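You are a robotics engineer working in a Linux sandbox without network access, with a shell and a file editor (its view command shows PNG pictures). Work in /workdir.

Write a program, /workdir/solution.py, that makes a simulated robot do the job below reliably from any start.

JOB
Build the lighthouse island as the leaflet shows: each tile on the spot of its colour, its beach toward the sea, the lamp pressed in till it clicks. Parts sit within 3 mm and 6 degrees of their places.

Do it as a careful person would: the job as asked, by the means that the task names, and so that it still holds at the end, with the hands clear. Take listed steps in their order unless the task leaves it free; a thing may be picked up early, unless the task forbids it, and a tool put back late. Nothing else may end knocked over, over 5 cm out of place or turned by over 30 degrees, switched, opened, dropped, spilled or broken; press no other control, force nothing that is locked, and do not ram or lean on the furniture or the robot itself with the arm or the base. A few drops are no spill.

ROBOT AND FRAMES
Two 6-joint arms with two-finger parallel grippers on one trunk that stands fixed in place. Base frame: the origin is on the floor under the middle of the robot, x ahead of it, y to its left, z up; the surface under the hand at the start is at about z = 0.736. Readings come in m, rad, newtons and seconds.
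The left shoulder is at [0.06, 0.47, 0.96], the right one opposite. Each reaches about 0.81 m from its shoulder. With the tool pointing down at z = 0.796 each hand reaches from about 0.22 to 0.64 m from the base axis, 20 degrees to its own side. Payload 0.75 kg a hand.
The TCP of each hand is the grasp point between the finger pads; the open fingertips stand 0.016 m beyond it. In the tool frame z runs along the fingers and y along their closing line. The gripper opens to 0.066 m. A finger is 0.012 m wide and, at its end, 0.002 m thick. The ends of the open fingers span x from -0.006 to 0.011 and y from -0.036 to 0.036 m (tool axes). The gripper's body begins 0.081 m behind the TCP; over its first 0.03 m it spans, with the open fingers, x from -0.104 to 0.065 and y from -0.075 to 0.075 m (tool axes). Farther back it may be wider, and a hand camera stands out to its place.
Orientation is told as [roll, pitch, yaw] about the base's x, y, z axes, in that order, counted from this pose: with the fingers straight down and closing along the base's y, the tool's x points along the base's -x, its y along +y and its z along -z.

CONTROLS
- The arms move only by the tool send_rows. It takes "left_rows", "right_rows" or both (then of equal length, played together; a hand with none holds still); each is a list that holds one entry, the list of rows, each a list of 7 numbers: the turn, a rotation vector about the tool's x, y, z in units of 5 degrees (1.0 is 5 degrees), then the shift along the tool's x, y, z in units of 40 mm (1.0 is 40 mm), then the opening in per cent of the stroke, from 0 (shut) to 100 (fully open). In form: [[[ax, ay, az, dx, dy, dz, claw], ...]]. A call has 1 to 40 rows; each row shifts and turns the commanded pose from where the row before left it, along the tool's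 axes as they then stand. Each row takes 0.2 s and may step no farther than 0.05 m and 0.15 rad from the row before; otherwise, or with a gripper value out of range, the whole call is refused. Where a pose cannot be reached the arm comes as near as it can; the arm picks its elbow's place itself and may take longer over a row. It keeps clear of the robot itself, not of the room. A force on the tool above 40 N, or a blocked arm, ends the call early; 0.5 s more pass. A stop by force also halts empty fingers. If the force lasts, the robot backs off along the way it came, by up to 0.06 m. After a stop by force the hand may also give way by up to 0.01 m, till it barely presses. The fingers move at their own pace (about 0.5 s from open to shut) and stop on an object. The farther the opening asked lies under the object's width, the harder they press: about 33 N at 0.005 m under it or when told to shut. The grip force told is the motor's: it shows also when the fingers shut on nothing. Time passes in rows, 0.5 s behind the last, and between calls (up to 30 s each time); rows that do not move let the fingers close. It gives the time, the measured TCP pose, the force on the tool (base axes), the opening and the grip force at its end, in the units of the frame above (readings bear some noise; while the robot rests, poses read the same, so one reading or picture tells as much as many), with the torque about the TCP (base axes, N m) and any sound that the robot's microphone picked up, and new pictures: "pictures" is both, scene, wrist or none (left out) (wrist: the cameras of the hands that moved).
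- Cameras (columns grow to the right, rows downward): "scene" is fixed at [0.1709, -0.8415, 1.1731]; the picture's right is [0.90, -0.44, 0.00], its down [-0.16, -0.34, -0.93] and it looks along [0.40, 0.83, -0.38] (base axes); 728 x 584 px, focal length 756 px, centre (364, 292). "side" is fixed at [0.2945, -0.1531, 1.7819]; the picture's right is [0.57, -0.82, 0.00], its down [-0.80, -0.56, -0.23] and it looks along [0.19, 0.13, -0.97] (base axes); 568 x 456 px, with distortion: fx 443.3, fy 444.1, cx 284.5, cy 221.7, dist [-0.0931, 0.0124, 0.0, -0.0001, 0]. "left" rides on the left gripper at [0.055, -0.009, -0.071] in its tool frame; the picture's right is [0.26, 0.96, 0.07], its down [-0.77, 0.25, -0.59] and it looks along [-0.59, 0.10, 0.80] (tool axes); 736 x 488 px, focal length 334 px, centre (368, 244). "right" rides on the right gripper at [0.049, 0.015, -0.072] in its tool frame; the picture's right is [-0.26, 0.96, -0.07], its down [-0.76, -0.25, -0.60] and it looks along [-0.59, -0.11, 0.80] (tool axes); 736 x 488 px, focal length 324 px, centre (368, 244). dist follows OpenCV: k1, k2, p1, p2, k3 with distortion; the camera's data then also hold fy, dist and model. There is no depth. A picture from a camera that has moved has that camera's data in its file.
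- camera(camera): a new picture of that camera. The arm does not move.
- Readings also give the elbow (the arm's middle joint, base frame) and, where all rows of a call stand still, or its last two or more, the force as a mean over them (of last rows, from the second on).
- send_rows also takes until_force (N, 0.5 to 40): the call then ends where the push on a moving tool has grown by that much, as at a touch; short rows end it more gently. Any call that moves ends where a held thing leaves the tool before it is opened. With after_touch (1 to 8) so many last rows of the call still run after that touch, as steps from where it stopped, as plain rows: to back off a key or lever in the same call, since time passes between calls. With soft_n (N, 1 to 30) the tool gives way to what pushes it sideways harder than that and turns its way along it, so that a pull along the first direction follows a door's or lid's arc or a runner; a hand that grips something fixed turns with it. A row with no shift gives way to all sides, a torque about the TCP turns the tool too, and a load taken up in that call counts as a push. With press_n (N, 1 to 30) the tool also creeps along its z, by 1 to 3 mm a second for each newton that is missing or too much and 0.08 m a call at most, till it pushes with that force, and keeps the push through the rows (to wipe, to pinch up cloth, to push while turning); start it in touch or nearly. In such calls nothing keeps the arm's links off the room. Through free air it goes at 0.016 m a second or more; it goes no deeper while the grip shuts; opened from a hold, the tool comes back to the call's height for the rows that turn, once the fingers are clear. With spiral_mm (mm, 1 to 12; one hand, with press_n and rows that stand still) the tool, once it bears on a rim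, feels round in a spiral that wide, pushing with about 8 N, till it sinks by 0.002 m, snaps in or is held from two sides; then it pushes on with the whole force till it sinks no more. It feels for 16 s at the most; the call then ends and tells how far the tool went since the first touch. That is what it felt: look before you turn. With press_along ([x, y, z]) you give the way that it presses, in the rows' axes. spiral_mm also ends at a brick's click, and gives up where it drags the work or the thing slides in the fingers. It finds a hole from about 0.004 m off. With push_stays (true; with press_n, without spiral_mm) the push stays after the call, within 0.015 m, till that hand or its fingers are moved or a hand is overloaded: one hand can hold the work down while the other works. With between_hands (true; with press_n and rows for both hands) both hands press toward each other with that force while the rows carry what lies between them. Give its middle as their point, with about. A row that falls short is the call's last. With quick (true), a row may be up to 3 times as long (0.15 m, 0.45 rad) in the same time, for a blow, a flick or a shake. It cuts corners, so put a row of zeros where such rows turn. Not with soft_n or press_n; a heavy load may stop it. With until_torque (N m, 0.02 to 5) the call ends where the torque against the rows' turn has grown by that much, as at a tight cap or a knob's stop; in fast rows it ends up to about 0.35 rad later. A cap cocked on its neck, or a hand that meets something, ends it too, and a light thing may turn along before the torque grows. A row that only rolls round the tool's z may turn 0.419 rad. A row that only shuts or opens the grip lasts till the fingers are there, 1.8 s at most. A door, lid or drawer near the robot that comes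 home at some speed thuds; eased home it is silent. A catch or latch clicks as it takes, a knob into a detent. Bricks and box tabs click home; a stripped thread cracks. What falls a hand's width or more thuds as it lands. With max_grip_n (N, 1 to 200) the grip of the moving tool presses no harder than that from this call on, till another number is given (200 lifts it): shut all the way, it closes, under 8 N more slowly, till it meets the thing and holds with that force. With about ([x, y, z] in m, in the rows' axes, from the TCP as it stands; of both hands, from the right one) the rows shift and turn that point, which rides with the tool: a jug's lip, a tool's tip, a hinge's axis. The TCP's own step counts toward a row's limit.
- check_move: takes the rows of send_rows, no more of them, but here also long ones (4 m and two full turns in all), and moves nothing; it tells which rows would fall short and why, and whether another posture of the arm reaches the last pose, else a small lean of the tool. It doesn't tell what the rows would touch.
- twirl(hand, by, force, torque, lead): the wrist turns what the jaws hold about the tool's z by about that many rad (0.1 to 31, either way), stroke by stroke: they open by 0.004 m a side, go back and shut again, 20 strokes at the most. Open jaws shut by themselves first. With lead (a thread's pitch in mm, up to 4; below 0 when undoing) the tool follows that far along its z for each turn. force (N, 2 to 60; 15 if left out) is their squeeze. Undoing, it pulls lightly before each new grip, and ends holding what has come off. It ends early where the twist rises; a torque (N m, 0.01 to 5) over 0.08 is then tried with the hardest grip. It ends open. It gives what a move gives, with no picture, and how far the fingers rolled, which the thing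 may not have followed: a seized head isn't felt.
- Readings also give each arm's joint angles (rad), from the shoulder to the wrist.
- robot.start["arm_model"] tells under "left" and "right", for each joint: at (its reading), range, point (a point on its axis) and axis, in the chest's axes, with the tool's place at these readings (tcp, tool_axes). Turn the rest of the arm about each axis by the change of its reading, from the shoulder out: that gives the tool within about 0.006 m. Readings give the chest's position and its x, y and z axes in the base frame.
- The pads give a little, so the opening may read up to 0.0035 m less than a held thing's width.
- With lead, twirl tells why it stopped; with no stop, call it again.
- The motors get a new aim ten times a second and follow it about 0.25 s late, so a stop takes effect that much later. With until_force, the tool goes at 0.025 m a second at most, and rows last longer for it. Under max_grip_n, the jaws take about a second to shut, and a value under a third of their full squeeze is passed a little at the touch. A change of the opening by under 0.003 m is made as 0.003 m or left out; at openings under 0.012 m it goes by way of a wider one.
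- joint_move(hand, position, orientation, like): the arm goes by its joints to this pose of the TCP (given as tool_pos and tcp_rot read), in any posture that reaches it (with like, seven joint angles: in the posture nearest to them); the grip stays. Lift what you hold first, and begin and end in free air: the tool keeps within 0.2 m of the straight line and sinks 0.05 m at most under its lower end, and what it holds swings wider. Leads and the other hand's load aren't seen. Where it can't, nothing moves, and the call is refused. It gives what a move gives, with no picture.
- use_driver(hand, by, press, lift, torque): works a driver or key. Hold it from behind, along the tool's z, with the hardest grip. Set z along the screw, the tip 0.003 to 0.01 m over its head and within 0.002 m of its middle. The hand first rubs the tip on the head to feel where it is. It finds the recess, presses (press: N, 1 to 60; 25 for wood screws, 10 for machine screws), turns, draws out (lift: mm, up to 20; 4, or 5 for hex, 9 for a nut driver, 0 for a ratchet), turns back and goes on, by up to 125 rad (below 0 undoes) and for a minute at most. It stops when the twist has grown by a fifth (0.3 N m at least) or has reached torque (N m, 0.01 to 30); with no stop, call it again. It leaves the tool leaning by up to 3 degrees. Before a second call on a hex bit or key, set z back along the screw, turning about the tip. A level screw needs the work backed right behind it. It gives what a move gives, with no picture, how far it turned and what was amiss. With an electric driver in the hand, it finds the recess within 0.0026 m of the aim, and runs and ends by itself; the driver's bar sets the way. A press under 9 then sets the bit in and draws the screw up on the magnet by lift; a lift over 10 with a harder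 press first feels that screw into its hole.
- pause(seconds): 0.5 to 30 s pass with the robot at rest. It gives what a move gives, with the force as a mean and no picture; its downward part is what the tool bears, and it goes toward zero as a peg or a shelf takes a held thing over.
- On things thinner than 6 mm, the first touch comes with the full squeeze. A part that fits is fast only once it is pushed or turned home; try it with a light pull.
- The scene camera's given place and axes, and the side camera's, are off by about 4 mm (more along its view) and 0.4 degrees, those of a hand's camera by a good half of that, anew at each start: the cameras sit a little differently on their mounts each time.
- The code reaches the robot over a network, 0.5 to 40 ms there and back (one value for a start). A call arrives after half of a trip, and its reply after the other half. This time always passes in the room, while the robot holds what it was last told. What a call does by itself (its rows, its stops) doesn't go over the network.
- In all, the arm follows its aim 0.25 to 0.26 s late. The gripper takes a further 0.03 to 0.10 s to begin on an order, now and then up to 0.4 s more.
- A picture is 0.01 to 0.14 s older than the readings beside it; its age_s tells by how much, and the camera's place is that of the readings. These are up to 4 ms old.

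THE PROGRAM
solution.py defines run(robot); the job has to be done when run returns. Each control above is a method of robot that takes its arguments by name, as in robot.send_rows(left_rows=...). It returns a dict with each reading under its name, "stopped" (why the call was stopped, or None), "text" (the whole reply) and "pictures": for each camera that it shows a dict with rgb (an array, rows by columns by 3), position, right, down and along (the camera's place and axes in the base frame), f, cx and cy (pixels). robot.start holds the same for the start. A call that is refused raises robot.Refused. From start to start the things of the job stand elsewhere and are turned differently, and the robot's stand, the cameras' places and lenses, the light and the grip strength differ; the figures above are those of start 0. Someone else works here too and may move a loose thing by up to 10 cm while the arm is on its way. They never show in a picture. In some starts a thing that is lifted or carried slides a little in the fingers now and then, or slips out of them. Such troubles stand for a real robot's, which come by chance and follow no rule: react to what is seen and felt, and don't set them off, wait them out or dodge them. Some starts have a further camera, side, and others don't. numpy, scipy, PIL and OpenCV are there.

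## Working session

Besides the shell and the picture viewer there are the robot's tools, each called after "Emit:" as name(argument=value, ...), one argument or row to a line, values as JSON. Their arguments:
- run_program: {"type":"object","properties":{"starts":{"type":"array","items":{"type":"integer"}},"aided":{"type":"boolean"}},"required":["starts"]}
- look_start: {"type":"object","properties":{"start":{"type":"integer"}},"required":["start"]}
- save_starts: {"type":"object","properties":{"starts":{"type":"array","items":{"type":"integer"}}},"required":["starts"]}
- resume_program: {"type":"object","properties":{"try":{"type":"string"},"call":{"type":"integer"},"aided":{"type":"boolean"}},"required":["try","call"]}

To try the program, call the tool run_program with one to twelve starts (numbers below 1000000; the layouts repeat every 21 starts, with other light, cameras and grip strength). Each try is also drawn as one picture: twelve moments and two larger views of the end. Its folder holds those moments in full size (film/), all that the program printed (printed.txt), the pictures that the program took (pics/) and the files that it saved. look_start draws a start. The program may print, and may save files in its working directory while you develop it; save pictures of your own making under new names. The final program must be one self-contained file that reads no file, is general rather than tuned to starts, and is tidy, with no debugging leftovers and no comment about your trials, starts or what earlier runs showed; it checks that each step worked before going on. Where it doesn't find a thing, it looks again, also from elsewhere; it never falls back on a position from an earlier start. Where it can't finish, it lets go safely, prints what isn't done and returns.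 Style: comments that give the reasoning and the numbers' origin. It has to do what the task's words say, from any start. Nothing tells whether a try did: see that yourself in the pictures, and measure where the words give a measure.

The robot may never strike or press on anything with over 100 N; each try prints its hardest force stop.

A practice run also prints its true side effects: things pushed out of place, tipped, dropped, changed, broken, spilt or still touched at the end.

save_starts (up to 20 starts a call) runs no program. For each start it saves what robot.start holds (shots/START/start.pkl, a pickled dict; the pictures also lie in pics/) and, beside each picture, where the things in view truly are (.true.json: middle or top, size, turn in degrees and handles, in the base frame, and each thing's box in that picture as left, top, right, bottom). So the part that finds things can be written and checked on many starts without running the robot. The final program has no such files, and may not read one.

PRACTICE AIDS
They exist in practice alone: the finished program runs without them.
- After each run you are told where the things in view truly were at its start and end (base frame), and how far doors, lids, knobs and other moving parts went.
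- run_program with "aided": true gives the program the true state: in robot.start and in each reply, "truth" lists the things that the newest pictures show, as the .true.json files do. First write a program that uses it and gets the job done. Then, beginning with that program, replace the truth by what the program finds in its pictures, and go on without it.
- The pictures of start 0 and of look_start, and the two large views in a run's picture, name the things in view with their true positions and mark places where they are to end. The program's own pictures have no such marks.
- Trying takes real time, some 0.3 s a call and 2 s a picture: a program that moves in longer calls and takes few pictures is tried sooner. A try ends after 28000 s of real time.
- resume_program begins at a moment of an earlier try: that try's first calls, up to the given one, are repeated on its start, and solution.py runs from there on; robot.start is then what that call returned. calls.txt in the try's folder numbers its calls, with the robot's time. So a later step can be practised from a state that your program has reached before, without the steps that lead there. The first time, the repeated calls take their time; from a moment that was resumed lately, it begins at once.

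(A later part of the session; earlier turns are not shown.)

```bash
cd /workdir && cat src/30_vision.py src/50_survey.py
```

```text
# ------------------------------------------------------------------------------ vision

# Brightness, red against green and yellow against blue, all as logarithms: a step between
# two paints then stays the same under any exposure and colour cast.
OPPONENT = np.array([[1 / 3, 1.3, 0.55], [1 / 3, -1.3, 0.55], [1 / 3, 0, -1.1]], 'f4')


def tone(rgb):
    return np.log(np.asarray(rgb, 'f4') + 25) @ OPPONENT  # the 25 tames the grain in shadows


class Shape:
    """A mesh made ready for casting rays at it and for listing its edges."""

    def __init__(self, mesh, scale=1.0):
        points = np.vstack([face for face, _ in mesh])
        keys = [tuple(p) for p in np.round(points * 100 + 0.123).astype(int)]
        triangles, paints, edges, first = [], [], {}, 0
        for face, paint in mesh:
            n = len(face)
            for i in range(n):
                a, b = first + i, first + (i + 1) % n
                edges.setdefault(frozenset((keys[a], keys[b])), [a, b]).append(len(triangles))
            triangles += [(first, first + i, first + i + 1) for i in range(1, n - 1)]
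            paints += [paint] * (n - 2)
            first += n
        paints = np.array(paints)
        self.points = points * MM * scale
        self.triangles = self.points[np.array(triangles)]
        a, b, c = self.triangles.transpose(1, 0, 2)
        area = np.cross(b - a, c - a)
        self.normals = unit(area / MM ** 2)
        self.levels = (self.normals * a).sum(1)
        self.opaque = paints != 'glass'
        light = SIDE_LIGHT + (1 - SIDE_LIGHT) * self.normals[:, 2:].clip(-0.4, 1)
        self.tones = tone(np.array([PAINT[p] for p in paints]) * light)

        self.edges = self.points[np.array([e[:2] for e in edges.values()])]
        self.sides = np.array([(e[2], e[-1]) for e in edges.values()])
        one, other = self.sides.T
        # The two creases of a bevel under 1.5 mm blur into each other, so they are left out.
        breadth = norm(area, axis=1)[self.sides].min(1) / norm(np.diff(self.edges, axis=1), axis=2)[:, 0]
        bend = (self.normals[one] * self.normals[other]).sum(1)
        self.creases = ((one == other) | (paints[one] != paints[other])
                        | (bend < np.where(breadth > 1.5 * MM * scale, 0.8, 0.3)))
        self.middle = (self.points.min(0) + self.points.max(0)) / 2
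        self.size = norm(self.points - self.middle, axis=1).max()
        self.radius = norm(self.points[:, :2], axis=1).max()

    def cast(self, eye, rays):
        """For each ray 1 / (share of it that lies before the first hit), and the face hit."""
        nearness, face = np.zeros(len(rays)), np.zeros(len(rays), int)
        towards = self.middle - eye
        close = np.flatnonzero(towards @ towards - (unit(rays) @ towards) ** 2 < self.size ** 2)
        if len(close):
            front = np.flatnonzero(self.opaque & (self.normals @ eye - self.levels > 1e-6))
            cones = inv((self.triangles[front] - eye).transpose(0, 2, 1)).astype('f4')
            a, b, c = (rays[close].astype('f4') @ cones[:, i].T for i in range(3))
            hits = (a + b + c) * (np.minimum(np.minimum(a, b), c) > -1e-3)
            if len(front):
                nearness[close], face[close] = hits.max(1), front[hits.argmax(1)]
        return nearness, face

    def outline(self, eye, gap):
        """Points on the silhouette and the creases, an angle gap apart, and their tangents."""
        one, other = (self.normals @ eye > self.levels)[self.sides].T
        a, b = self.edges[(one != other) | (self.creases & (one | other))].transpose(1, 0, 2)
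        angles = norm(unit(a - eye) - unit(b - eye), axis=1) + 1e-9
        run = np.cumsum(angles)
        stops = np.arange(gap / 2, run[-1], gap)
        i = np.searchsorted(run, stops)
        return a[i] + (b - a)[i] * ((run[i] - stops) / angles[i])[:, None], unit(b - a)[i]


def cast(scene, eye, rays):
    """Nearness and tone of what the rays hit in a list of (shape, pose); else wood."""
    nearest, tones = np.zeros(len(rays)), np.tile(tone(PAINT['wood']), (len(rays), 1))
    for shape, pose in scene:
        nearness, face = shape.cast((eye - pose[:3, 3]) @ pose[:3, :3], rays @ pose[:3, :3])
        hit = nearness > nearest
        nearest[hit], tones[hit] = nearness[hit], shape.tones[face[hit]]
    return nearest, tones


# Model points, the edge's normal in the picture, how many pixels along that normal the edge
# was found, and how well it resembles the expected one (0 to 1).
Matches = namedtuple('Matches', 'points normals offsets weights')


class Picture:
    """A hand camera's picture.  The arm tells it from where it was taken."""

    def __init__(self, data, joints, opening):
        self.rgb, self.focal = data['rgb'], data['f']
        self.centre = np.array([data['cx'], data['cy']]) - 0.5
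        self.joints, self.opening = joints, opening
        self.tones = cv2.GaussianBlur(tone(self.rgb), (0, 0), 0.7)
        self.free = np.ones(self.rgb.shape[:2], np.uint8)  # 0 where the fingers are
        self.pose = np.eye(4)

    @property
    def eye(self):
        return self.pose[:3, 3]

    def project(self, points):
        local = (points - self.eye) @ self.pose[:3, :3]
        return local[..., :2] / np.maximum(local[..., 2:], MM) * self.focal + self.centre

    def rays(self, pixels):
        return np.c_[(pixels - self.centre) / self.focal, np.ones(len(pixels))] @ self.pose[:3, :3].T

    def index(self, points):
        """Rows and columns at which points show, and whether they do."""
        height, width = self.free.shape
        x, y = np.moveaxis(np.rint(self.project(points)).astype(np.int32), -1, 0)
        rows, columns = y.clip(3, height - 4), x.clip(3, width - 4)
        return rows, columns, (rows == y) & (columns == x) & (self.free[rows, columns] > 0)

    def expect(self, things, others=(), gap=3.0, anywhere=False):
        """The things' visible edge points, with their normals and the steps in tone there."""
        scene, points, tangents = [*things, *others], [], []
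        for shape, pose in things:
            local, along = shape.outline((self.eye - pose[:3, 3]) @ pose[:3, :3], gap / self.focal)
            points.append(apply(pose, local))
            tangents.append(along @ pose[:3, :3].T)
        points, tangents = np.vstack(points), np.vstack(tangents)
        shown = self.index(points)[2] | anywhere
        rays = points[shown] - self.eye
        shown[shown] = cast(scene, self.eye, rays - 0.6 * MM * unit(rays))[0] < 1
        points, tangents = points[shown], tangents[shown]
        pixels = self.project(points)
        normals = unit(self.project(points + 0.1 * MM * tangents) - pixels)[:, ::-1] * [1, -1]
        steps = (cast(scene, self.eye, self.rays(pixels + normals))[1]
                 - cast(scene, self.eye, self.rays(pixels - normals))[1])
        return points, normals, steps

    def match(self, things, others, reach, gap=3.0):
        """Seeks each expected edge within reach pixels, across itself."""
        points, normals, steps = self.expect(things, others, gap)
        if not len(points):
            return Matches(points, normals, np.zeros(0), np.zeros(0))
        stops = np.arange(-reach - 1, reach + 1.01, 0.5)
        line = self.project(points)[:, None] + stops[:, None] * normals[:, None]
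        along = (normals[:, ::-1] * [1, -1])[:, None]
        profile = sum(cv2.remap(self.tones, (line + side * along).astype('f4'), None, cv2.INTER_CUBIC,
                                borderMode=cv2.BORDER_REPLICATE) for side in (-1.2, 0, 1.2)) / 3
        slope, stops = (profile[:, 2:] - profile[:, :-2])[:, 1:-1], stops[2:-2]
        strength = norm(slope, axis=2)
        # The stronger the expected step, the more its direction in colour must agree.
        certainty = np.minimum((steps ** 2).sum(1) / 0.05, 2.5)[:, None]
        likeness = np.exp(certainty * ((unit(slope) * unit(steps)[:, None]).sum(2) - 1))
        # Blur is even in plain RGB, not in its logarithm, so the edge is placed by RGB.
        plain = np.exp(profile @ inv(OPPONENT))
        plain = norm(plain[:, 2:] - plain[:, :-2], axis=2)
        a, b, c = plain[:, :-2], plain[:, 1:-1], plain[:, 2:]
        merit = ((b >= a) & (b > c)) * strength / (strength + 0.25) * likeness
        best = np.arange(len(points)), (merit * np.exp(-(stops / reach) ** 2)).argmax(1)
        found = merit[best] > 0
        offsets = stops[best[1]] + 0.25 * (a - c)[best] / np.minimum((a - 2 * b + c)[best], -1e-6)
        clear = strength[best] ** 3 / (strength[best] ** 3 + 0.045 ** 3)  # grain makes about 0.03
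        return Matches(points, normals, offsets * found, likeness[best] * clear * found)

    @cached_property
    def field(self):
        """Per pixel, how its neighbourhood's edges run (2 values) and which tones they part (6)."""
        gx, gy = cv2.Sobel(self.tones, -1, 1, 0) / 8, cv2.Sobel(self.tones, -1, 0, 1) / 8
        xx, xy, yy = (gx * gx).sum(2), (gx * gy).sum(2), (gy * gy).sum(2)
        level = self.free / (xx + yy + 0.05 ** 2)  # all clear edges count alike
        root = np.sqrt(level)[..., None]
        stack = np.dstack([(xx - yy) * level, 2 * xy * level, gx * root, gy * root])
        return cv2.GaussianBlur(stack.astype('f4'), (0, 0), 1.5)

    def scan(self, edges, shifts):
        """Summed agreement of expected edges for each of their shifts, and the share in view."""
        points, normals, steps = edges
        x, y = normals[:, :1], normals[:, 1:]
        trust = np.minimum((steps ** 2).sum(1) / 0.15, 0.8)[:, None]
        probe = np.c_[(1 - trust) * np.c_[x * x - y * y, 2 * x * y],
                      trust * x * unit(steps), trust * y * unit(steps)].astype('f4')
        rows, columns, shown = self.index(points + shifts[:, None])
        agreement = np.einsum('spk,pk->sp', self.field[rows, columns], probe) * shown
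        return np.array([agreement.sum(1), shown.sum(1)]) / max(len(points), 1)

    def colour_gap(self, thing):
        """How far the tones inside a thing's outline lie from its paints."""
        shape, pose = thing
        points = apply(pose, shape.middle) + flat_grid(shape.size, shape.size / 9) @ self.pose[:3, :3].T
        nearness, tones = cast([thing], self.eye, points - self.eye)
        rows, columns, shown = self.index(points)
        gaps = (self.tones[rows, columns] - tones)[shown & (nearness > 0)]
        # Shadows make brightness the weakest witness.
        return norm(gaps * [0.4, 1, 1], axis=1).mean() if len(gaps) else 1.0


def slack(side, height, tilt, yaw):
    """How far a pose may be off (mm and degrees), as the weight that holds it back in a fit."""
    return np.diag(np.array([side * MM, side * MM, height * MM, tilt * DEG, tilt * DEG, yaw * DEG]) ** -2.0)


def fit(pictures, things, others, prior, reaches=(6, 4, 2.5, 2)):
    """Moves things as one body onto their edges.

    Returns that motion and the share of their edges that are then found within a pixel.
    """
    pivot = apply(things[0][1], things[0][0].middle)
    state, motion, quality = np.zeros(6), np.eye(4), 0.0
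    for reach in reaches:
        moved = [(shape, motion @ pose) for shape, pose in things]
        slopes, offsets, weights = [], [], []
        for picture in pictures:
            found = picture.match(moved, others, reach)
            local = (found.points - picture.eye) @ picture.pose[:3, :3]
            pull = np.c_[found.normals, -(found.normals * local[:, :2]).sum(1) / local[:, 2]]
            pull = (pull * picture.focal / local[:, 2:]) @ picture.pose[:3, :3].T
            slopes.append(np.c_[pull, np.cross(found.points - pivot - state[:3], pull)])
            offsets.append(found.offsets)
            weights.append(found.weights)
        slopes, offsets, weights = np.vstack(slopes), np.hstack(offsets), np.hstack(weights)
        if len(offsets) < 12:
            return motion, 0.0
        change = np.zeros(6)
        for width in (reach, reach / 2, reach / 3, reach / 3):  # stray edges fade out
            trust = 0.5 * weights / (1 + ((offsets - slopes @ change) / width) ** 2) ** 2
            change = np.linalg.solve(slopes.T @ (slopes * trust[:, None]) + prior,
                                     slopes.T @ (trust * offsets) - prior @ state)
        state += change
        motion = about(pivot, turn(state[3:]), state[:3])
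        quality = np.mean(weights * (abs(offsets - slopes @ change) < 1))
    return motion, quality


def track(picture, things, others, prior, shifts, turns=()):
    """Like fit, but first tries out shifts, so that no edge is taken for its neighbour, and
    then turns (rotation vectors) if the fit is still poor."""
    pivot = apply(things[0][1], things[0][0].middle)
    best, best_quality = fit([picture], things, others, prior)
    for vector in (np.zeros(3), *turns):
        start = about(pivot, turn(vector))
        edges = picture.expect([(shape, start @ pose) for shape, pose in things], others, gap=5)
        shift = shifts[picture.scan(edges, shifts)[0].argmax()]
        if norm(shift) > 1.5 * MM or vector.any():
            start = frame(shift) @ start
            motion, quality = fit([picture], [(shape, start @ pose) for shape, pose in things], others, prior)
            if quality > best_quality + 0.04:  # a surprise needs more than a chance lead
                best, best_quality = motion @ start, quality
        if best_quality > 0.5:
            break
    return best, best_quality


def scan(pictures, shape, poses, shifts, count, apart=0.012):
    """The count best places, some way apart, among all shifts of all given poses."""
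    scores = []
    for pose in poses:
        total = np.zeros((2, len(shifts)))
        for picture in pictures:
            distance = (apply(pose, shape.middle) - picture.eye) @ picture.pose[:3, 2]
            if distance > 0.04:
                gap = np.clip(shape.size * picture.focal / distance / 7, 2, 12)  # some 100 points
                total += picture.scan(picture.expect([(shape, pose)], gap=gap, anywhere=True), shifts)
        scores.append(total[0] / (total[1] + 0.3))  # a thing barely in view can't score high
    scores = np.array(scores)
    places = np.array([apply(pose, shape.middle) + shifts for pose in poses])
    best = []
    for _ in range(count):
        i, j = np.unravel_index(scores.argmax(), scores.shape)
        best.append(frame(shifts[j]) @ poses[i])
        scores[norm(places - places[i, j], axis=2) < apart] = -1
    return best


def likeness(pictures, thing, others):
    """Edges and colours in one score: 0.3 to 0.8 for the part itself, less for anything else."""
    (shape, pose), total, seen = thing, 0.0, 0.0
    for picture in pictures:
        share = picture.index(apply(pose, shape.points))[2].mean()
        if share > 0.3:  # the arm errs differently in each view, so each gets a fit of its own
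            motion, quality = fit([picture], [thing], others, slack(1, 1, 0.3, 1), (3, 2))
            total += share * (quality - 0.5 * picture.colour_gap((shape, motion @ pose)))
            seen += share
    return total / (seen + 0.15)


# ------------------------------------------------------- finding the board and the trays

TABLE = 0.736  # as told, to a centimetre: good enough to aim the first looks
TRAY_FLOOR, TRAY_RIM = 5 * MM, 20 * MM
GOOD_BOARD = 0.42  # a true fit finds 0.5 to 0.8 of the board's edges, a false one under 0.3


def leaning(azimuth, tilt):
    """The axes of a tool that faces an azimuth and whose fingers are tilted up that way."""
    return rz(azimuth) @ ry(-tilt) @ DOWN


def viewpoint(arm, point, distance, azimuth, tilt):
    """A tool pose that shows a point 17 degrees off the fingers' way, where they hide nothing."""
    axes = leaning(azimuth, tilt)
    sight = ry(-17 * DEG) @ UP
    return frame(point - axes @ (distance * sight + arm.mount[:3, 3]), axes)


def telling_views(arm, point):
    """Six views of a point from postures as unlike each other as can be."""
    outward, views = bearing(point - arm.shoulder), []
    for azimuth, tilt, distance in product(range(-150, 151, 30), range(-10, 41, 10), (0.21, 0.3)):
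        tool = viewpoint(arm, point, distance, outward + azimuth * DEG, tilt * DEG)
        x, _, z = apply(tool, hand_points(STROKE)).T
        # The hand stays over the parts, short of the leaflet, and off the robot's trunk.
        if arm.strain(tool) < 0.7 and z.min() > point[2] + 0.1 and 0.2 < x.min() < x.max() < point[0] + 0.12:
            views.append(tool)
    weights = np.array([2, 2, 2, 1, 1, 0.7])  # the big joints move the camera most
    postures = np.array([arm.joints_for(tool) for tool in views]) * weights
    gaps, chosen = norm(postures - arm.joints * weights, axis=1), []
    for _ in range(6):
        chosen.append(gaps.argmax())
        gaps = np.minimum(gaps, norm(postures - postures[chosen[-1]], axis=1))
    return [views[i] for i in sorted(chosen, key=lambda i: postures[i, 5])]


def views_round(arm, centre, twist):
    """Four views that between them show 0.2 m all round a point on the table."""
    views = []
    for azimuth, back in ((75, 0.09), (0, -0.03), (-75, 0.09), (0, 0.16)):
        azimuth = azimuth * DEG * arm.sign + twist
        at = centre - back * heading(azimuth) + 0.17 * UP
        at[0] = np.clip(at[0], 0.3, 0.56)  # between the robot's trunk and the leaflet
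        away = (at - arm.shoulder) * (1, 1, 0)
        views.append(frame(at - unit(away) * max(norm(away) - 0.53, 0), leaning(azimuth, 0)))
    return views


def find_board(picture, table=TABLE):
    """The board's pose in one picture, at nominal scale and up to a half turn; or None."""
    step, half = 2.5 * MM, 56
    plane = flat_grid(0.45, step) + (0.45, 0, table + SEA_TOP * MM)
    rows, columns, shown = picture.index(plane)
    tones = picture.tones[rows, columns]
    blue = (tones[:, 1] < -0.25) & (tones[:, 2] < -0.1)  # the sea has about -0.8 and -0.5
    side = int(np.sqrt(len(plane)))
    top_view = (np.where(blue, 1, -1) * shown).reshape(side, side).astype('f4')
    centres = np.array([np.zeros(3)] + [PITCH * heading(a) for a in CELL_ANGLES])
    guesses = []
    for yaw in np.arange(0, 180, 4) * DEG:
        for zoom in (0.88, 0.96, 1.04, 1.12):
            local = flat_grid(half * step, step) @ rz(yaw) / zoom / MM
            pattern = np.where((abs(local[:, :2]) < SEA_HALF).all(1), 1.0, -1.0)
            pattern[norm(local[:, None] - centres, axis=2).min(1) < 15] = -3  # the spots
            scores = cv2.matchTemplate(top_view, (pattern + 1).reshape(2 * half + 1, -1).astype('f4'),
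                                       cv2.TM_CCORR)
            _, score, _, (column, row) = cv2.minMaxLoc(scores)
            at = plane[(row + half) * side + column + half]
            guesses.append((score, picture.eye + (at - picture.eye) / zoom - SEA_TOP * MM * UP, yaw))
    shape = Shape(board_mesh(['white'] * 6))
    best, best_quality = None, GOOD_BOARD
    for _, at, yaw in sorted(guesses, key=lambda guess: -guess[0])[:4]:
        pose = frame(at, rz(yaw))
        motion, quality = fit([picture], [(shape, pose)], [], slack(20, 20, 5, 5), (12, 9, 7, 5, 3, 2))
        if quality > best_quality:
            best, best_quality = motion @ pose, quality
        if quality > 1.25 * GOOD_BOARD:
            break
    return best


def read_spots(pictures, board, scale):
    """Names the colours of the six outer spots."""
    places = apply(board, np.array([PITCH * heading(a) + SEA_TOP * UP for a in CELL_ANGLES]) * MM * scale)
    total, count = np.zeros((6, 3)), np.zeros((6, 1))
    for picture in pictures:
        rows, columns, shown = picture.index(places[:, None] + flat_grid(6 * MM, 3 * MM))
        total += (picture.tones[rows, columns] * shown[..., None]).sum(1)
        count += shown.sum(1, keepdims=True)
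    seen, known = total / np.maximum(count, 1), tone([PAINT[name] for name in SHORE])
    gaps = (seen - seen.mean(0))[:, None] - (known - known.mean(0))  # without the colour cast
    return [SHORE[i] for i in linear_sum_assignment((gaps ** 2).sum(2))[1]]


def camera_shift(arm, pictures):
    """How far the camera sits from its stated place, judged by the open fingertips."""
    views = []
    for picture in pictures:
        view = copy(picture)
        view.pose, view.free = arm.bracket, np.zeros_like(picture.free)
        for side in (1, -1):  # 70 pixels round a tip take in just its plain, wedge-shaped end
            x, y = view.project(np.array([4 * MM, side * picture.opening / 2, 15 * MM]))
            cv2.circle(view.free, (int(x), int(y)), 70, 1, -1)
        views.append(view)
    fingers = Shape(finger_mesh(pictures[0].opening))
    fingers.creases[:] = False  # black on black: only the silhouette shows
    return -fit(views, [(fingers, np.eye(4))], [], slack(3, 3, 1e-3, 1e-3), (22, 15, 10, 6, 3, 2))[0][:3, 3]


def calibrate(arm, sightings, board, scale, first):
    """Finds the arm's errors that make all (picture, board's pose from the camera) agree.

    The first arm also settles where the board lies; the second arm's shoulder is placed to
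    suit, so that both work in one frame.  Returns the board's pose and the kit's scale.
    """
    pictures = [picture for picture, _ in sightings]
    marks = flat_grid(0.06, 0.06)
    # Unknowns: the arm's 15 errors, the board's shift and yaw, the scale.  Their spreads follow
    # the task's figures: joints some degrees, camera some mm, sizes some percent.
    shoulder, place = (1e-5, 0.1) if first else (0.02, 1e-5)
    spread = np.array([0.02] * 3 + [0.06] * 3 + [0.4 * MM] * 3 + [0.2 * DEG] * 3 + [shoulder] * 3
                      + [place] * 4 + [0.1 if first else 0.002])
    usual = np.r_[np.zeros(6), camera_shift(arm, pictures), np.zeros(10), scale]

    def unpack(x):
        values = usual + spread * x
        arm.correct(values[:15])
        return frame(values[15:18]) @ board @ frame(axes=rz(values[18])), values[19]

    def misfits(x):
        pose, size = unpack(x)
        gaps = [apply(arm.situate(picture).pose, apply(seen, marks) * size) - apply(pose, marks * size)
                for picture, seen in sightings]
        return np.r_[np.ravel(gaps) / MM, x]

    solution = least_squares(misfits, np.zeros(20), loss='soft_l1', f_scale=1.5)
    if np.median(abs(misfits(solution.x)[:-20])) > 1:  # they agree to some tenths of a mm
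        raise Setback('the %s hand\'s views of the board disagree' % arm.side)
    return unpack(solution.x)


def find_tray(pictures, inside, board):
    """The pose and half size of the square of straight edges round the given points."""
    step, sizes = 2 * MM, np.arange(125, 158)  # a tray is 0.28 m wide, give or take a tenth
    middle = np.r_[(inside.min(0) + inside.max(0))[:2] / 2, board[1][2, 3]]
    across, along = np.arange(-0.26, 0.26, step), np.linspace(-0.11, 0.11, 45)
    low = np.arange(len(across) - sizes[-1])[:, None]
    best = (-1, None, None)
    for yaw in np.arange(-45, 45, 1.0) * DEG:
        pairs = []
        for out, way in (rz(yaw).T[[0, 1]], rz(yaw).T[[1, 0]]):
            points = middle + (TRAY_RIM - 3 * MM) * UP + across[:, None, None] * out + along[:, None] * way
            beside = (abs(apply(inv(board[1]), points)) > board[0].points.max(0) + 8 * MM).any(2)
            strength, seen = 0, 25  # a line barely in view can't score high
            for picture in pictures:
                x, y = np.moveaxis(unit(picture.project(points + MM * way) - picture.project(points)), -1, 0)
                rows, columns, shown = picture.index(points)
                field = picture.field[rows, columns, :2] * (shown & beside)[..., None]
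                strength = strength + (field[..., 0] * (y * y - x * x) - field[..., 1] * 2 * x * y).sum(1)
                seen = seen + shown.sum(1)
            profile = np.convolve(strength / seen, np.ones(5) / 5, 'same')  # a rim is 10 mm wide
            profile = np.sqrt(profile.clip(0))  # four fair rims beat one strong edge
            spots = (inside - middle) @ out
            pairs.append((profile[low] + profile[low + sizes])
                         * (across[low] < spots.min()) * (across[low + sizes] > spots.max()))
        totals = np.max(pairs, 1).sum(0)
        if totals.max() > best[0]:
            half = sizes[totals.argmax()] * step / 2
            corner = across[np.argmax(pairs, 1)[:, totals.argmax()]]
            best = (totals.max(), frame(middle + rz(yaw)[:, :2] @ (corner + half), rz(yaw)), half)
    return best[1:]
```

```bash
cd /workdir && cat src/40_arm.py src/x2.py mk.sh sm.py
```

```text
# -------------------------------------------------------------------------------- arms

# Link lengths as robot.start["arm_model"] gives them.
UPPER_ARM, FOREARM, HAND = np.array([0.05955, 0.0, 0.3]), 0.3, 0.1997
FLANGE = np.array([[0.0, 0, 1], [0, 1, 0], [-1, 0, 0]])
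STROKE, SPARE = 0.066, 0.012  # to take a part, the fingers open by SPARE more than its width
# Friction and sag make each joint trail its aim.  These leads, for rising and for falling
# angles, are measured ones; each arm refines them as it goes.
LEADS = np.array([[2, -5, 1, 4, 0, 5], [-2, -38, -13, -4, -8, -5]]) * 0.001
STIFFNESS = np.array([155, 230, 430, 50, 95, 25])  # N m a radian, from pressing on a firm top
FAST, SLOW = 0.028, 0.004  # metres a row, on average


def forward(joints):
    """The tool's pose from the shoulder, and each joint's axis and a point on it."""
    axes, at, lines = np.eye(3), np.zeros(3), []
    links = ((2, 0), (1, UPPER_ARM), (1, FOREARM * heading(0)), (0, 0), (1, 0), (0, HAND * heading(0)))
    for angle, (axis, link) in zip(joints - np.array([0, 0, np.pi / 2, 0, 0, 0]), links):
        lines.append((axes[:, axis], at))
        axes = axes @ (rx, ry, rz)[axis](angle)
        at = at + axes @ (link * np.ones(3))
    return frame(at, axes @ FLANGE), np.array(lines)


def backward(tool):
    """The joint angles for a tool's pose from the shoulder, elbow up and wrist bent down."""
    wrist = tool[:3, 3] - HAND * tool[:3, 2]
    upper, crank = norm(UPPER_ARM), np.arctan2(UPPER_ARM[0], UPPER_ARM[2])
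    bend = np.arccos(np.clip((wrist @ wrist - upper ** 2 - FOREARM ** 2) / (2 * upper * FOREARM), -1, 1))
    shoulder = (np.arctan2(norm(wrist[:2]), wrist[2]) - crank
                - np.arctan2(FOREARM * np.sin(bend), upper + FOREARM * np.cos(bend)))
    m = (rz(bearing(wrist)) @ ry(shoulder + bend + crank - np.pi / 2)).T @ tool[:3, :3] @ FLANGE.T
    return np.array([bearing(wrist), shoulder, bend + crank, np.arctan2(m[1, 0], -m[2, 0]),
                     np.arccos(np.clip(m[0, 0], -1, 1)), np.arctan2(m[0, 1], m[0, 2])])


def hand_points(opening):
    """Points on the fingers, the camera and the front of the gripper's body (tool frame)."""
    points = [(x, y, -81) for x in np.linspace(-104, 65, 11) for y in np.linspace(-75, 75, 9)]
    points += [(x, y, -62) for x in (45, 65) for y in (-25, 0, 25)]
    for z in (15.8, 10, 3, -5, -15, -25, -40, -55):
        least, most, thick = (np.interp(z, FINGER[:, 0], column) for column in FINGER.T[1:])
        points += [(x, side * (opening / MM / 2 + y), z) for side in (1, -1)
                   for x in (least, (least + most) / 2, most) for y in (0, thick)]
    return np.array(points) * MM


class Arm:
    """One arm with its camera.  Poses going in and out are true ones, as far as is known."""

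    def __init__(self, robot, side):
        self.robot, self.side = robot, side
        self.sign = 1 if side == 'left' else -1
        self.mirror = np.array([-self.sign, 1, 1, -self.sign, 1, -self.sign])
        self.root = np.array([0.06, 0.47 * self.sign, 0.96])  # the shoulder, as told
        self.leads = LEADS.copy()
        self.claw, self.clicked = 100.0, False
        self.read(robot.start)
        self.command = self.aim = None  # the pose and joint angles last ordered; set by jump
        camera = robot.start['pictures'][side]
        axes = Rotation.from_matrix(np.array([camera[k] for k in ('right', 'down', 'along')]).T)
        self.bracket = inv(self.as_read(self.joints)) @ frame(camera['position'], axes.as_matrix())
        self.correct(np.zeros(15))

    # -- what is where

    def correct(self, errors):
        """Takes on errors of the joints' zeros (6), the camera's mount (6) and the shoulder (3)."""
        self.errors, self.offsets = errors, errors[:6]
        self.mount = about(self.bracket[:3, 3], turn(errors[9:12]), errors[6:9]) @ self.bracket
        self.shoulder = self.root + errors[12:15]

    def as_read(self, joints):
        return frame(self.root) @ forward(joints)[0]

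    def tool_at(self, joints):
        return frame(self.shoulder) @ forward(joints + self.offsets)[0]

    def joints_for(self, tool):
        return backward(frame(-self.shoulder) @ tool) - self.offsets

    @property
    def tool(self):
        return self.tool_at(self.joints)

    def levers(self, point):
        """How a point that rides with the tool moves with each joint (3 x 6)."""
        axes, centres = forward(self.joints + self.offsets)[1].transpose(1, 0, 2)
        return np.cross(axes, point - self.shoulder - centres).T

    def strain(self, tool):
        """0 for an easy pose, growing toward the joints' limits, and infinite beyond."""
        q = self.joints_for(tool)
        spin = self.course(tool)[5] - q[0]
        # A straight wrist is a singular one, so its bend counts as a limit too.
        room = np.array([(1.16 - q[1]) * 2, q[2] - 0.5, q[4] - 0.25, 2.05 - q[4],
                         1.3 - abs(q[3]), 2.85 - abs(q[5]), 2.85 - abs(spin)])
        return np.exp(-room / 0.12).sum() if room.min() > 0 else np.inf

    def read(self, reply):
        # The tool's place is told more finely than the joints' angles, so these come from it.
        axes = Rotation.from_euler('xyz', reply[self.side + '_tcp_rot']).as_matrix() @ DOWN
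        self.joints = backward(frame(reply[self.side + '_tool_pos'] - self.root, axes))
        self.opening = reply[self.side + '_grip_width']
        self.clicked |= any(sound in str(reply.get('heard')) for sound in ('click', 'snap'))

    def look(self):
        reply = self.send([], pictures='wrist')
        picture = Picture(reply['pictures'][self.side], self.joints, self.opening)
        picture.pose = self.mount
        for rings in finger_rings(self.opening, spare=2.5):
            for section in zip(rings, rings[1:]):
                hull = cv2.convexHull(picture.project(np.vstack(section) * MM).astype(np.int32))
                cv2.fillConvexPoly(picture.free, hull, 0)
        return self.situate(picture)

    def situate(self, picture):
        picture.pose = self.tool_at(picture.joints) @ self.mount
        return picture

    # -- motion

    def jump(self, tool):
        """Moves by the joints, through free air.  This also makes the ordered pose known."""
        aim = self.joints_for(tool)
        command = self.as_read(aim)
        angles = Rotation.from_matrix(command[:3, :3] @ DOWN).as_euler('xyz')
        reply = self.robot.joint_move(hand=self.side, position=command[:3, 3].tolist(),
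                                      orientation=angles.tolist(),
                                      like=np.insert(aim * self.mirror, 2, 0).tolist())
        self.aim, self.command = aim, command
        self.take(reply)

    def take(self, reply):
        self.read(reply)
        trouble = reply['stopped'] or next((key for key in reply if 'out of reach' in key), None)
        if trouble:  # the robot then goes on from where it stands
            self.aim, self.command = self.joints, self.as_read(self.joints)
            raise Setback('the %s arm stopped: %s' % (self.side, trouble))

    def send(self, aims, rest=1, **options):
        """Runs through joint aims as rows, and rests so that the arm has caught up."""
        rows = []
        for aim in aims:
            goal = self.as_read(aim)
            step = inv(self.command) @ goal
            swing = Rotation.from_matrix(step[:3, :3]).as_rotvec()
            pieces = int(max(norm(step[:3, 3]) / 0.049, norm(swing) / 0.148)) + 1
            for i in range(pieces):
                shift = turn(-swing * i / pieces) @ step[:3, 3] / pieces
                rows.append([*(swing / pieces / (5 * DEG)).tolist(), *(shift / 0.04).tolist(), self.claw])
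            self.aim, self.command = aim, goal
        rows += [[0.0] * 6 + [self.claw]] * rest
        for i in range(0, len(rows), 40):
            reply = self.robot.send_rows(**{self.side + '_rows': [rows[i:i + 40]]}, **options)
            self.take(reply)
        return reply

    def grip(self, opening, **options):
        claw = float(min(100 * opening / STROKE, 100))
        if claw != self.claw:
            self.claw = claw
            self.send([], rest=4, **options)  # the fingers may begin 0.5 s late

    def course(self, tool):
        """A pose as wrist x and y, height, lean (2) and yaw.  Ways that are straight in these
        stay within reach, and turn the hand the way round that its last joint allows."""
        wrist, lean = tool[:3, 3] - HAND * tool[:3, 2], shortest_turn(-UP, tool[:3, 2])
        outward = bearing(wrist - self.shoulder)
        yaw = outward + wrap(yaw_of(turn(-lean) @ tool[:3, :3] @ DOWN) - outward)
        return np.array([wrist[0], wrist[1], tool[2, 3], lean[0], lean[1], yaw])

    def between(self, start, goal, shares):
        a, b = self.course(start), self.course(goal)
        for share in shares:
            x, y, z, lean_x, lean_y, yaw = a + (b - a) * share
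            axes = turn([lean_x, lean_y, 0]) @ rz(yaw) @ DOWN
            yield frame((x + HAND * axes[0, 2], y + HAND * axes[1, 2], z), axes)

    def glide(self, *goals, pace=FAST):
        """Moves through poses, each joint's aim leading by as much as that joint trails."""
        start, expected, aims, run = self.tool, self.joints, [self.aim], np.zeros(6)
        for goal in goals:
            swing = norm((self.course(goal) - self.course(start))[3:])
            rows = int(max(norm(goal[:3, 3] - start[:3, 3]) / pace, swing / 0.1)) + 3
            for tool in self.between(start, goal, np.sin(np.linspace(0, np.pi / 2, rows + 1)[1:]) ** 2):
                joints = self.joints_for(tool)
                change = np.where(abs(joints - expected) > 0.001, joints - expected, 0)
                run = np.where(change * run < 0, 0, run) + change
                expected = expected + change
                aims.append(np.where(run == 0, aims[-1], joints + np.where(run > 0, *self.leads)))
            start = goal
        self.send(aims[1:], rest=2)
        surprise = (self.aim - self.joints - self.leads).clip(-0.01, 0.01)
        self.leads += 0.3 * surprise * np.array([run > 0.015, run < -0.015])

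    def nudge(self, change):
        """Turns single joints a little; one that sticks is urged on further each time."""
        fresh, urged = self.joints + change + np.where(change > 0, *self.leads), self.aim + 0.5 * change + 0.001 * np.sign(change)
        self.send([np.where((fresh - urged) * change > 0, fresh, urged)], rest=2)

    def miss(self, goal, point):
        """How far a point of the tool is beside the shoulder's arc through its goal, how high
        over the goal, and by how much the tool has still to yaw."""
        tool = self.tool
        gap, arc = apply(goal, point) - apply(tool, point), self.levers(apply(tool, point))[:, 1]
        return gap - arc * gap[2] / arc[2], -gap[2], yaw_of(goal @ inv(tool))

    def over(self, goal, point, height):
        """The pose from which the shoulder alone lowers a point of the tool onto its goal."""
        arc = self.levers(apply(goal, point))[:, 1]
        return frame(arc * height / arc[2]) @ goal

    def poise(self, goal, point, heights, tolerance):
        """Brings a point of the tool onto that arc, between two heights over its goal.

        Elbow and wrist stick and then slip by a millimetre or two, so this may take some
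        tries.  The shoulder is left alone if it can be: it trails far and unevenly.
        """
        for _ in range(8):
            side, height, yaw = self.miss(goal, point)
            level = heights[0] <= height <= heights[1]
            if norm(side) < tolerance and level and abs(yaw) < 0.8 * DEG:
                return
            tool = self.tool
            levers, change = self.levers(apply(tool, point)), np.zeros(6)
            change[5] = yaw / tool[2, 2] * (abs(yaw) > 0.6 * DEG)
            wanted = apply(self.over(goal, point, np.mean(heights)), point) - apply(tool, point) - levers @ change
            by_wrist = np.linalg.solve(levers[:, [0, 1, 4]], wanted)
            pitch = (self.joints - self.joints_for(goal))[[1, 2, 4]].sum() + by_wrist[1:].sum()
            helper = 4 if abs(pitch) < 1.3 * DEG else 2
            change[[0, 1, helper]] = np.linalg.solve(levers[:, [0, 1, helper]], wanted)
            outward, across = (side @ rz(self.joints[0]))[:2]
            change[0] *= abs(across) > 0.6 * tolerance
            change[helper] *= abs(outward) > 0.7 * tolerance
            height += levers[2, helper] * change[helper]
            change[1] = (np.mean(heights) - height) / levers[2, 1] * (not heights[0] <= height <= heights[1])
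            self.nudge(change)

    def eased(self):
        """Aims in the middle of the joints' friction, where none is about to slip."""
        middle = self.joints + self.leads.mean(0)
        return np.clip(self.aim, middle - 0.002, middle + 0.002)

    def sink(self, point, depth):
        """Lowers a point of the tool by the shoulder alone; the other joints stay stuck."""
        aim = self.eased()
        aim[1] = (max(self.aim[1], self.joints[1] + self.leads[0, 1])
                  - depth / self.levers(apply(self.tool, point))[2, 1])
        self.send([(self.aim + aim) / 2, aim], rest=2)

    def press(self, point, newtons, sideways=0.0, home=None):
        """Bears down with a point of the tool, from the joint angles home if given.

        The joints yield unequally, so an aim straight below would push a tower over.  Each is
        wound up by just its share of the force instead.
        """
        torques = self.levers(apply(self.tool, point)).T @ (sideways - newtons * UP)
        friction = (self.leads[0] - self.leads[1]) / 2 * [0, 1, 0, 0, 0, 0]
        aim = (self.joints if home is None else home) + self.leads.mean(0) + friction + torques / STIFFNESS
        self.send([(self.aim + aim) / 2, aim], rest=2)




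# ======== DEBUG LAYER
import pickle,time,sys,os,traceback,builtins
np.set_printoptions(precision=1,suppress=True,linewidth=200)
_G=dict(b=None,tap=None,n=0,out=[],tracks=[])
def print(*a):
    t=_G['tap'];_G['out'].append('%4d %4.0f '%(len(t.log)-1,t.log[-1][2]['time'])+' '.join(str(x) for x in a))
def _v(T): return np.r_[T[:3,3]*1e3,Rotation.from_matrix(T[:3,:3]).as_rotvec()/DEG]
class Tap:
    def __init__(s,r): s.r=r;s.start=r.start;s.Refused=r.Refused;s.log=[('start',{},r.start)]
    def __getattr__(s,n):
        def f(**k):
            o=getattr(s.r,n)(**k);s.log.append((n,k,o))
            odd={x:v for x,v in o.items() if not x.startswith(('left_','right_','chest','left joints allow','right joints allow')) and x not in('text','time','truth','pictures') and v is not None}
            if odd: print('!!',odd)
            if o['time']>_G.get('cap',1500) or _G.get('bad',0)>_G.get('maxbad',4): raise RuntimeError('cap')
            return o
        return f
def _ov(p,things,others,z=2):
    im=cv2.resize(p.rgb,None,fx=z,fy=z,interpolation=cv2.INTER_CUBIC).copy()
    m=p.match(things,others,2.5)
    for q,o,w in zip(p.project(m.points),m.offsets,m.weights):
        cv2.circle(im,(int(round((q[0]+.5)*z-.5)),int(round((q[1]+.5)*z-.5))),1,(0,255,0) if w>0.4 and abs(o)<1 else (255,0,255),-1)
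    return im,len(m.points)
_track=track
def track(picture,things,others,prior,*a,**kw):
    m,q=_track(picture,things,others,prior,*a,**kw);B=_G['b'].bench
    nm={id(v):k for k,v in B.shapes.items()};i=len(_G['tap'].log)-1;who=sys._getframe(1).f_code.co_name
    im,n=_ov(picture,[(s,m@p) for s,p in things],others)
    cv2.imwrite('o%04d_%s.jpg'%(i,nm[id(things[0][0])]),im[:,:,::-1],[1,80])
    _G['tracks'].append(dict(i=i,who=who,side=_G['b'].arm.side,pose=picture.pose,things=[(nm[id(s)],p) for s,p in things],others=[(nm[id(s)],p) for s,p in others if id(s) in nm],prior=prior,m=m,q=q,mm=B.mm,spots=B.spots,errors=_G['b'].arm.errors))
    p=things[0][1];print('    %s %s q%.2f n%d'%(who,nm[id(things[0][0])],q,n),np.r_[((m@p)-p)[:3,3]*1e3,_v(m)[3:]])
    return m,q
def _wrap(cls,name,after=None,before=None):
    f=getattr(cls,name)
    def g(s,*a,**k):
        n=len(_G['tap'].log)
        x=before(s,*a) if before else None
        r=f(s,*a,**k)
        if after: after(s,r,len(_G['tap'].log)-n,*a)
        return r
    setattr(cls,name,g)
def _m(a,goal,pt):
    x=a.miss(goal,pt);return np.r_[(x[0]@rz(a.joints[0]))[:2]*1e3,x[1]*1e3,x[2]/DEG,tilt_of(goal@inv(a.tool))/DEG]
def _pb(a,goal,pt,*r): _G['m0']=_m(a,goal,pt);_G['goal']=goal,pt
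_wrap(Arm,'poise',lambda a,r,n,goal,pt,*x:print('    poise',n,_G['m0'],'->',_m(a,goal,pt)),_pb)
for _n in ('sink','press'):
    _wrap(Arm,_n,lambda a,r,n,*x,_n=_n:print('    %s %.1f'%(_n if len(x)<3 else 'sway',x[1]*(1e3 if _n=='sink' else 1)),_m(a,*_G['goal']),'lead',((a.aim-a.joints)*1e3).round().astype(int),'F',np.array(_G['tap'].log[-1][2][a.side+'_wrist_force'])@rz(a.joints[0]),'w%.1f'%(a.opening*1e3)))
_wrap(Arm,'grip',lambda a,r,n,w:w==0 and print('    shut %.1f'%(a.opening*1e3)))
_wrap(Builder,'place',lambda b,r,n,name:print('PLACED' if r else 'NOT YET',name),lambda b,name:print('BEGIN',name))
_wrap(Builder,'pick',lambda b,r,n,name:print('  picked cost %.2f w%.1f tilt%.0f'%(r.cost,r.width*1e3,180-tilt_of(r.grasp)/DEG),'stop' if r.stopover is not None else '',_v(r.grasp@b.held)))
_wrap(Builder,'pull_board',lambda b,r,n:print('PULL',r,b.arm.side,_v(b.bench.board)))
_wrap(Builder,'survey',lambda b,r,n:print('SURVEY',b.arm.side,b.arm.errors*1e3,_v(b.bench.board),'%.4f'%(b.bench.mm*1e3)))
_wrap(Builder,'search',None,lambda b,names,c:(print('  SEARCH',names),_G.update(bad=_G.get('bad',0)+(len(names)==1))))
def _cs(b,r,n,name,*x):
    B=b.bench;print('  seat',name,r,_v(inv(B.seat(name))@_G['last']))
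_wrap(Bench,'see_part',lambda B,r,n,p,name,*x:(_G.update(last=B.loose[name]),r or print('    UNSEEN')))
_wrap(Builder,'check_seat',_cs)
_wrap(Builder,'build',None,lambda b:_G.update(b=b))
_run=run
def run(robot):
    t=_G['tap']=Tap(robot)
    try: _run(t)
    except Exception: print('CRASH',traceback.format_exc())
    open('dbg.txt','w').write('\n'.join(_G['out'])+'\n')
    for n,k,o in t.log:
        for p in (o.get('pictures') or {}).values(): p['rgb']=cv2.imencode('.png',p['rgb'])[1]
    pickle.dump((t.log[0][2],{i:o for i,(n,k,o) in enumerate(t.log) if i and o.get('pictures')},_G['tracks'],[(n,k,{a:b for a,b in o.items() if a!='pictures'}) for n,k,o in t.log]),open('ext.pkl','wb'))
    builtins.print(_G['out'][-1][:300])
cd /workdir; cat src/[1-7]*.py > lib.py; if [ "$1" = final ]; then cp lib.py solution.py; else cat lib.py src/x2.py $1 > solution.py; fi; python -c "import solution"
import sys,re
# compact per-part summary
def nums(s): return [float(x) for x in re.findall(r'-?\d+\.?\d*',s)]
for d in sys.argv[1:]:
    print('==',d);cur='';last=None
    for l in open(d+'/dbg.txt'):
        i,t,r=l[:4],l[5:9],l[10:].strip();B=[nums(x) for x in re.findall(r'\[([^\]]*)\]',r)]
        if r.startswith('BEGIN'): cur='%s %-7s'%(i,r.split()[1]);ph=0
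        elif r.startswith('see_') and cur: cur+=' %s%s'%(r[4],re.search(r'q\d\.(\d+)',r)[1])
        elif r.startswith('picked'): ph=1;cur+=' |'
        elif r.startswith('poise') and cur: cur+=' P%s'%r.split()[1]+('(%.1f,%.1f)'%tuple(B[0][:2]) if ph else '')
        elif r.startswith('sink'): cur+=' s(%.1f,%.1f,%.1f)'%tuple(B[0][:3])
        elif r.startswith(('push','press','sway')): cur+=' %s%.1f'%('~' if r[0]=='s' else 'v',B[0][2])
        elif r.startswith('seat'): cur+=' seat(%.1f,%.1f,%.1f;%.1f)'%(*B[0][:3],(B[0][3]**2+B[0][4]**2)**.5)
        elif r.startswith(('UNSEEN','SEARCH','!!')) and cur: cur+=' '+r[:60]
        elif r.startswith(('PLACED','NOT YET','setback','CRASH','Stopped')):
            print((cur+' '+(r[:70] if r[0]!='P' else 'OK'))[:330].replace('0.','.'));cur=''
```

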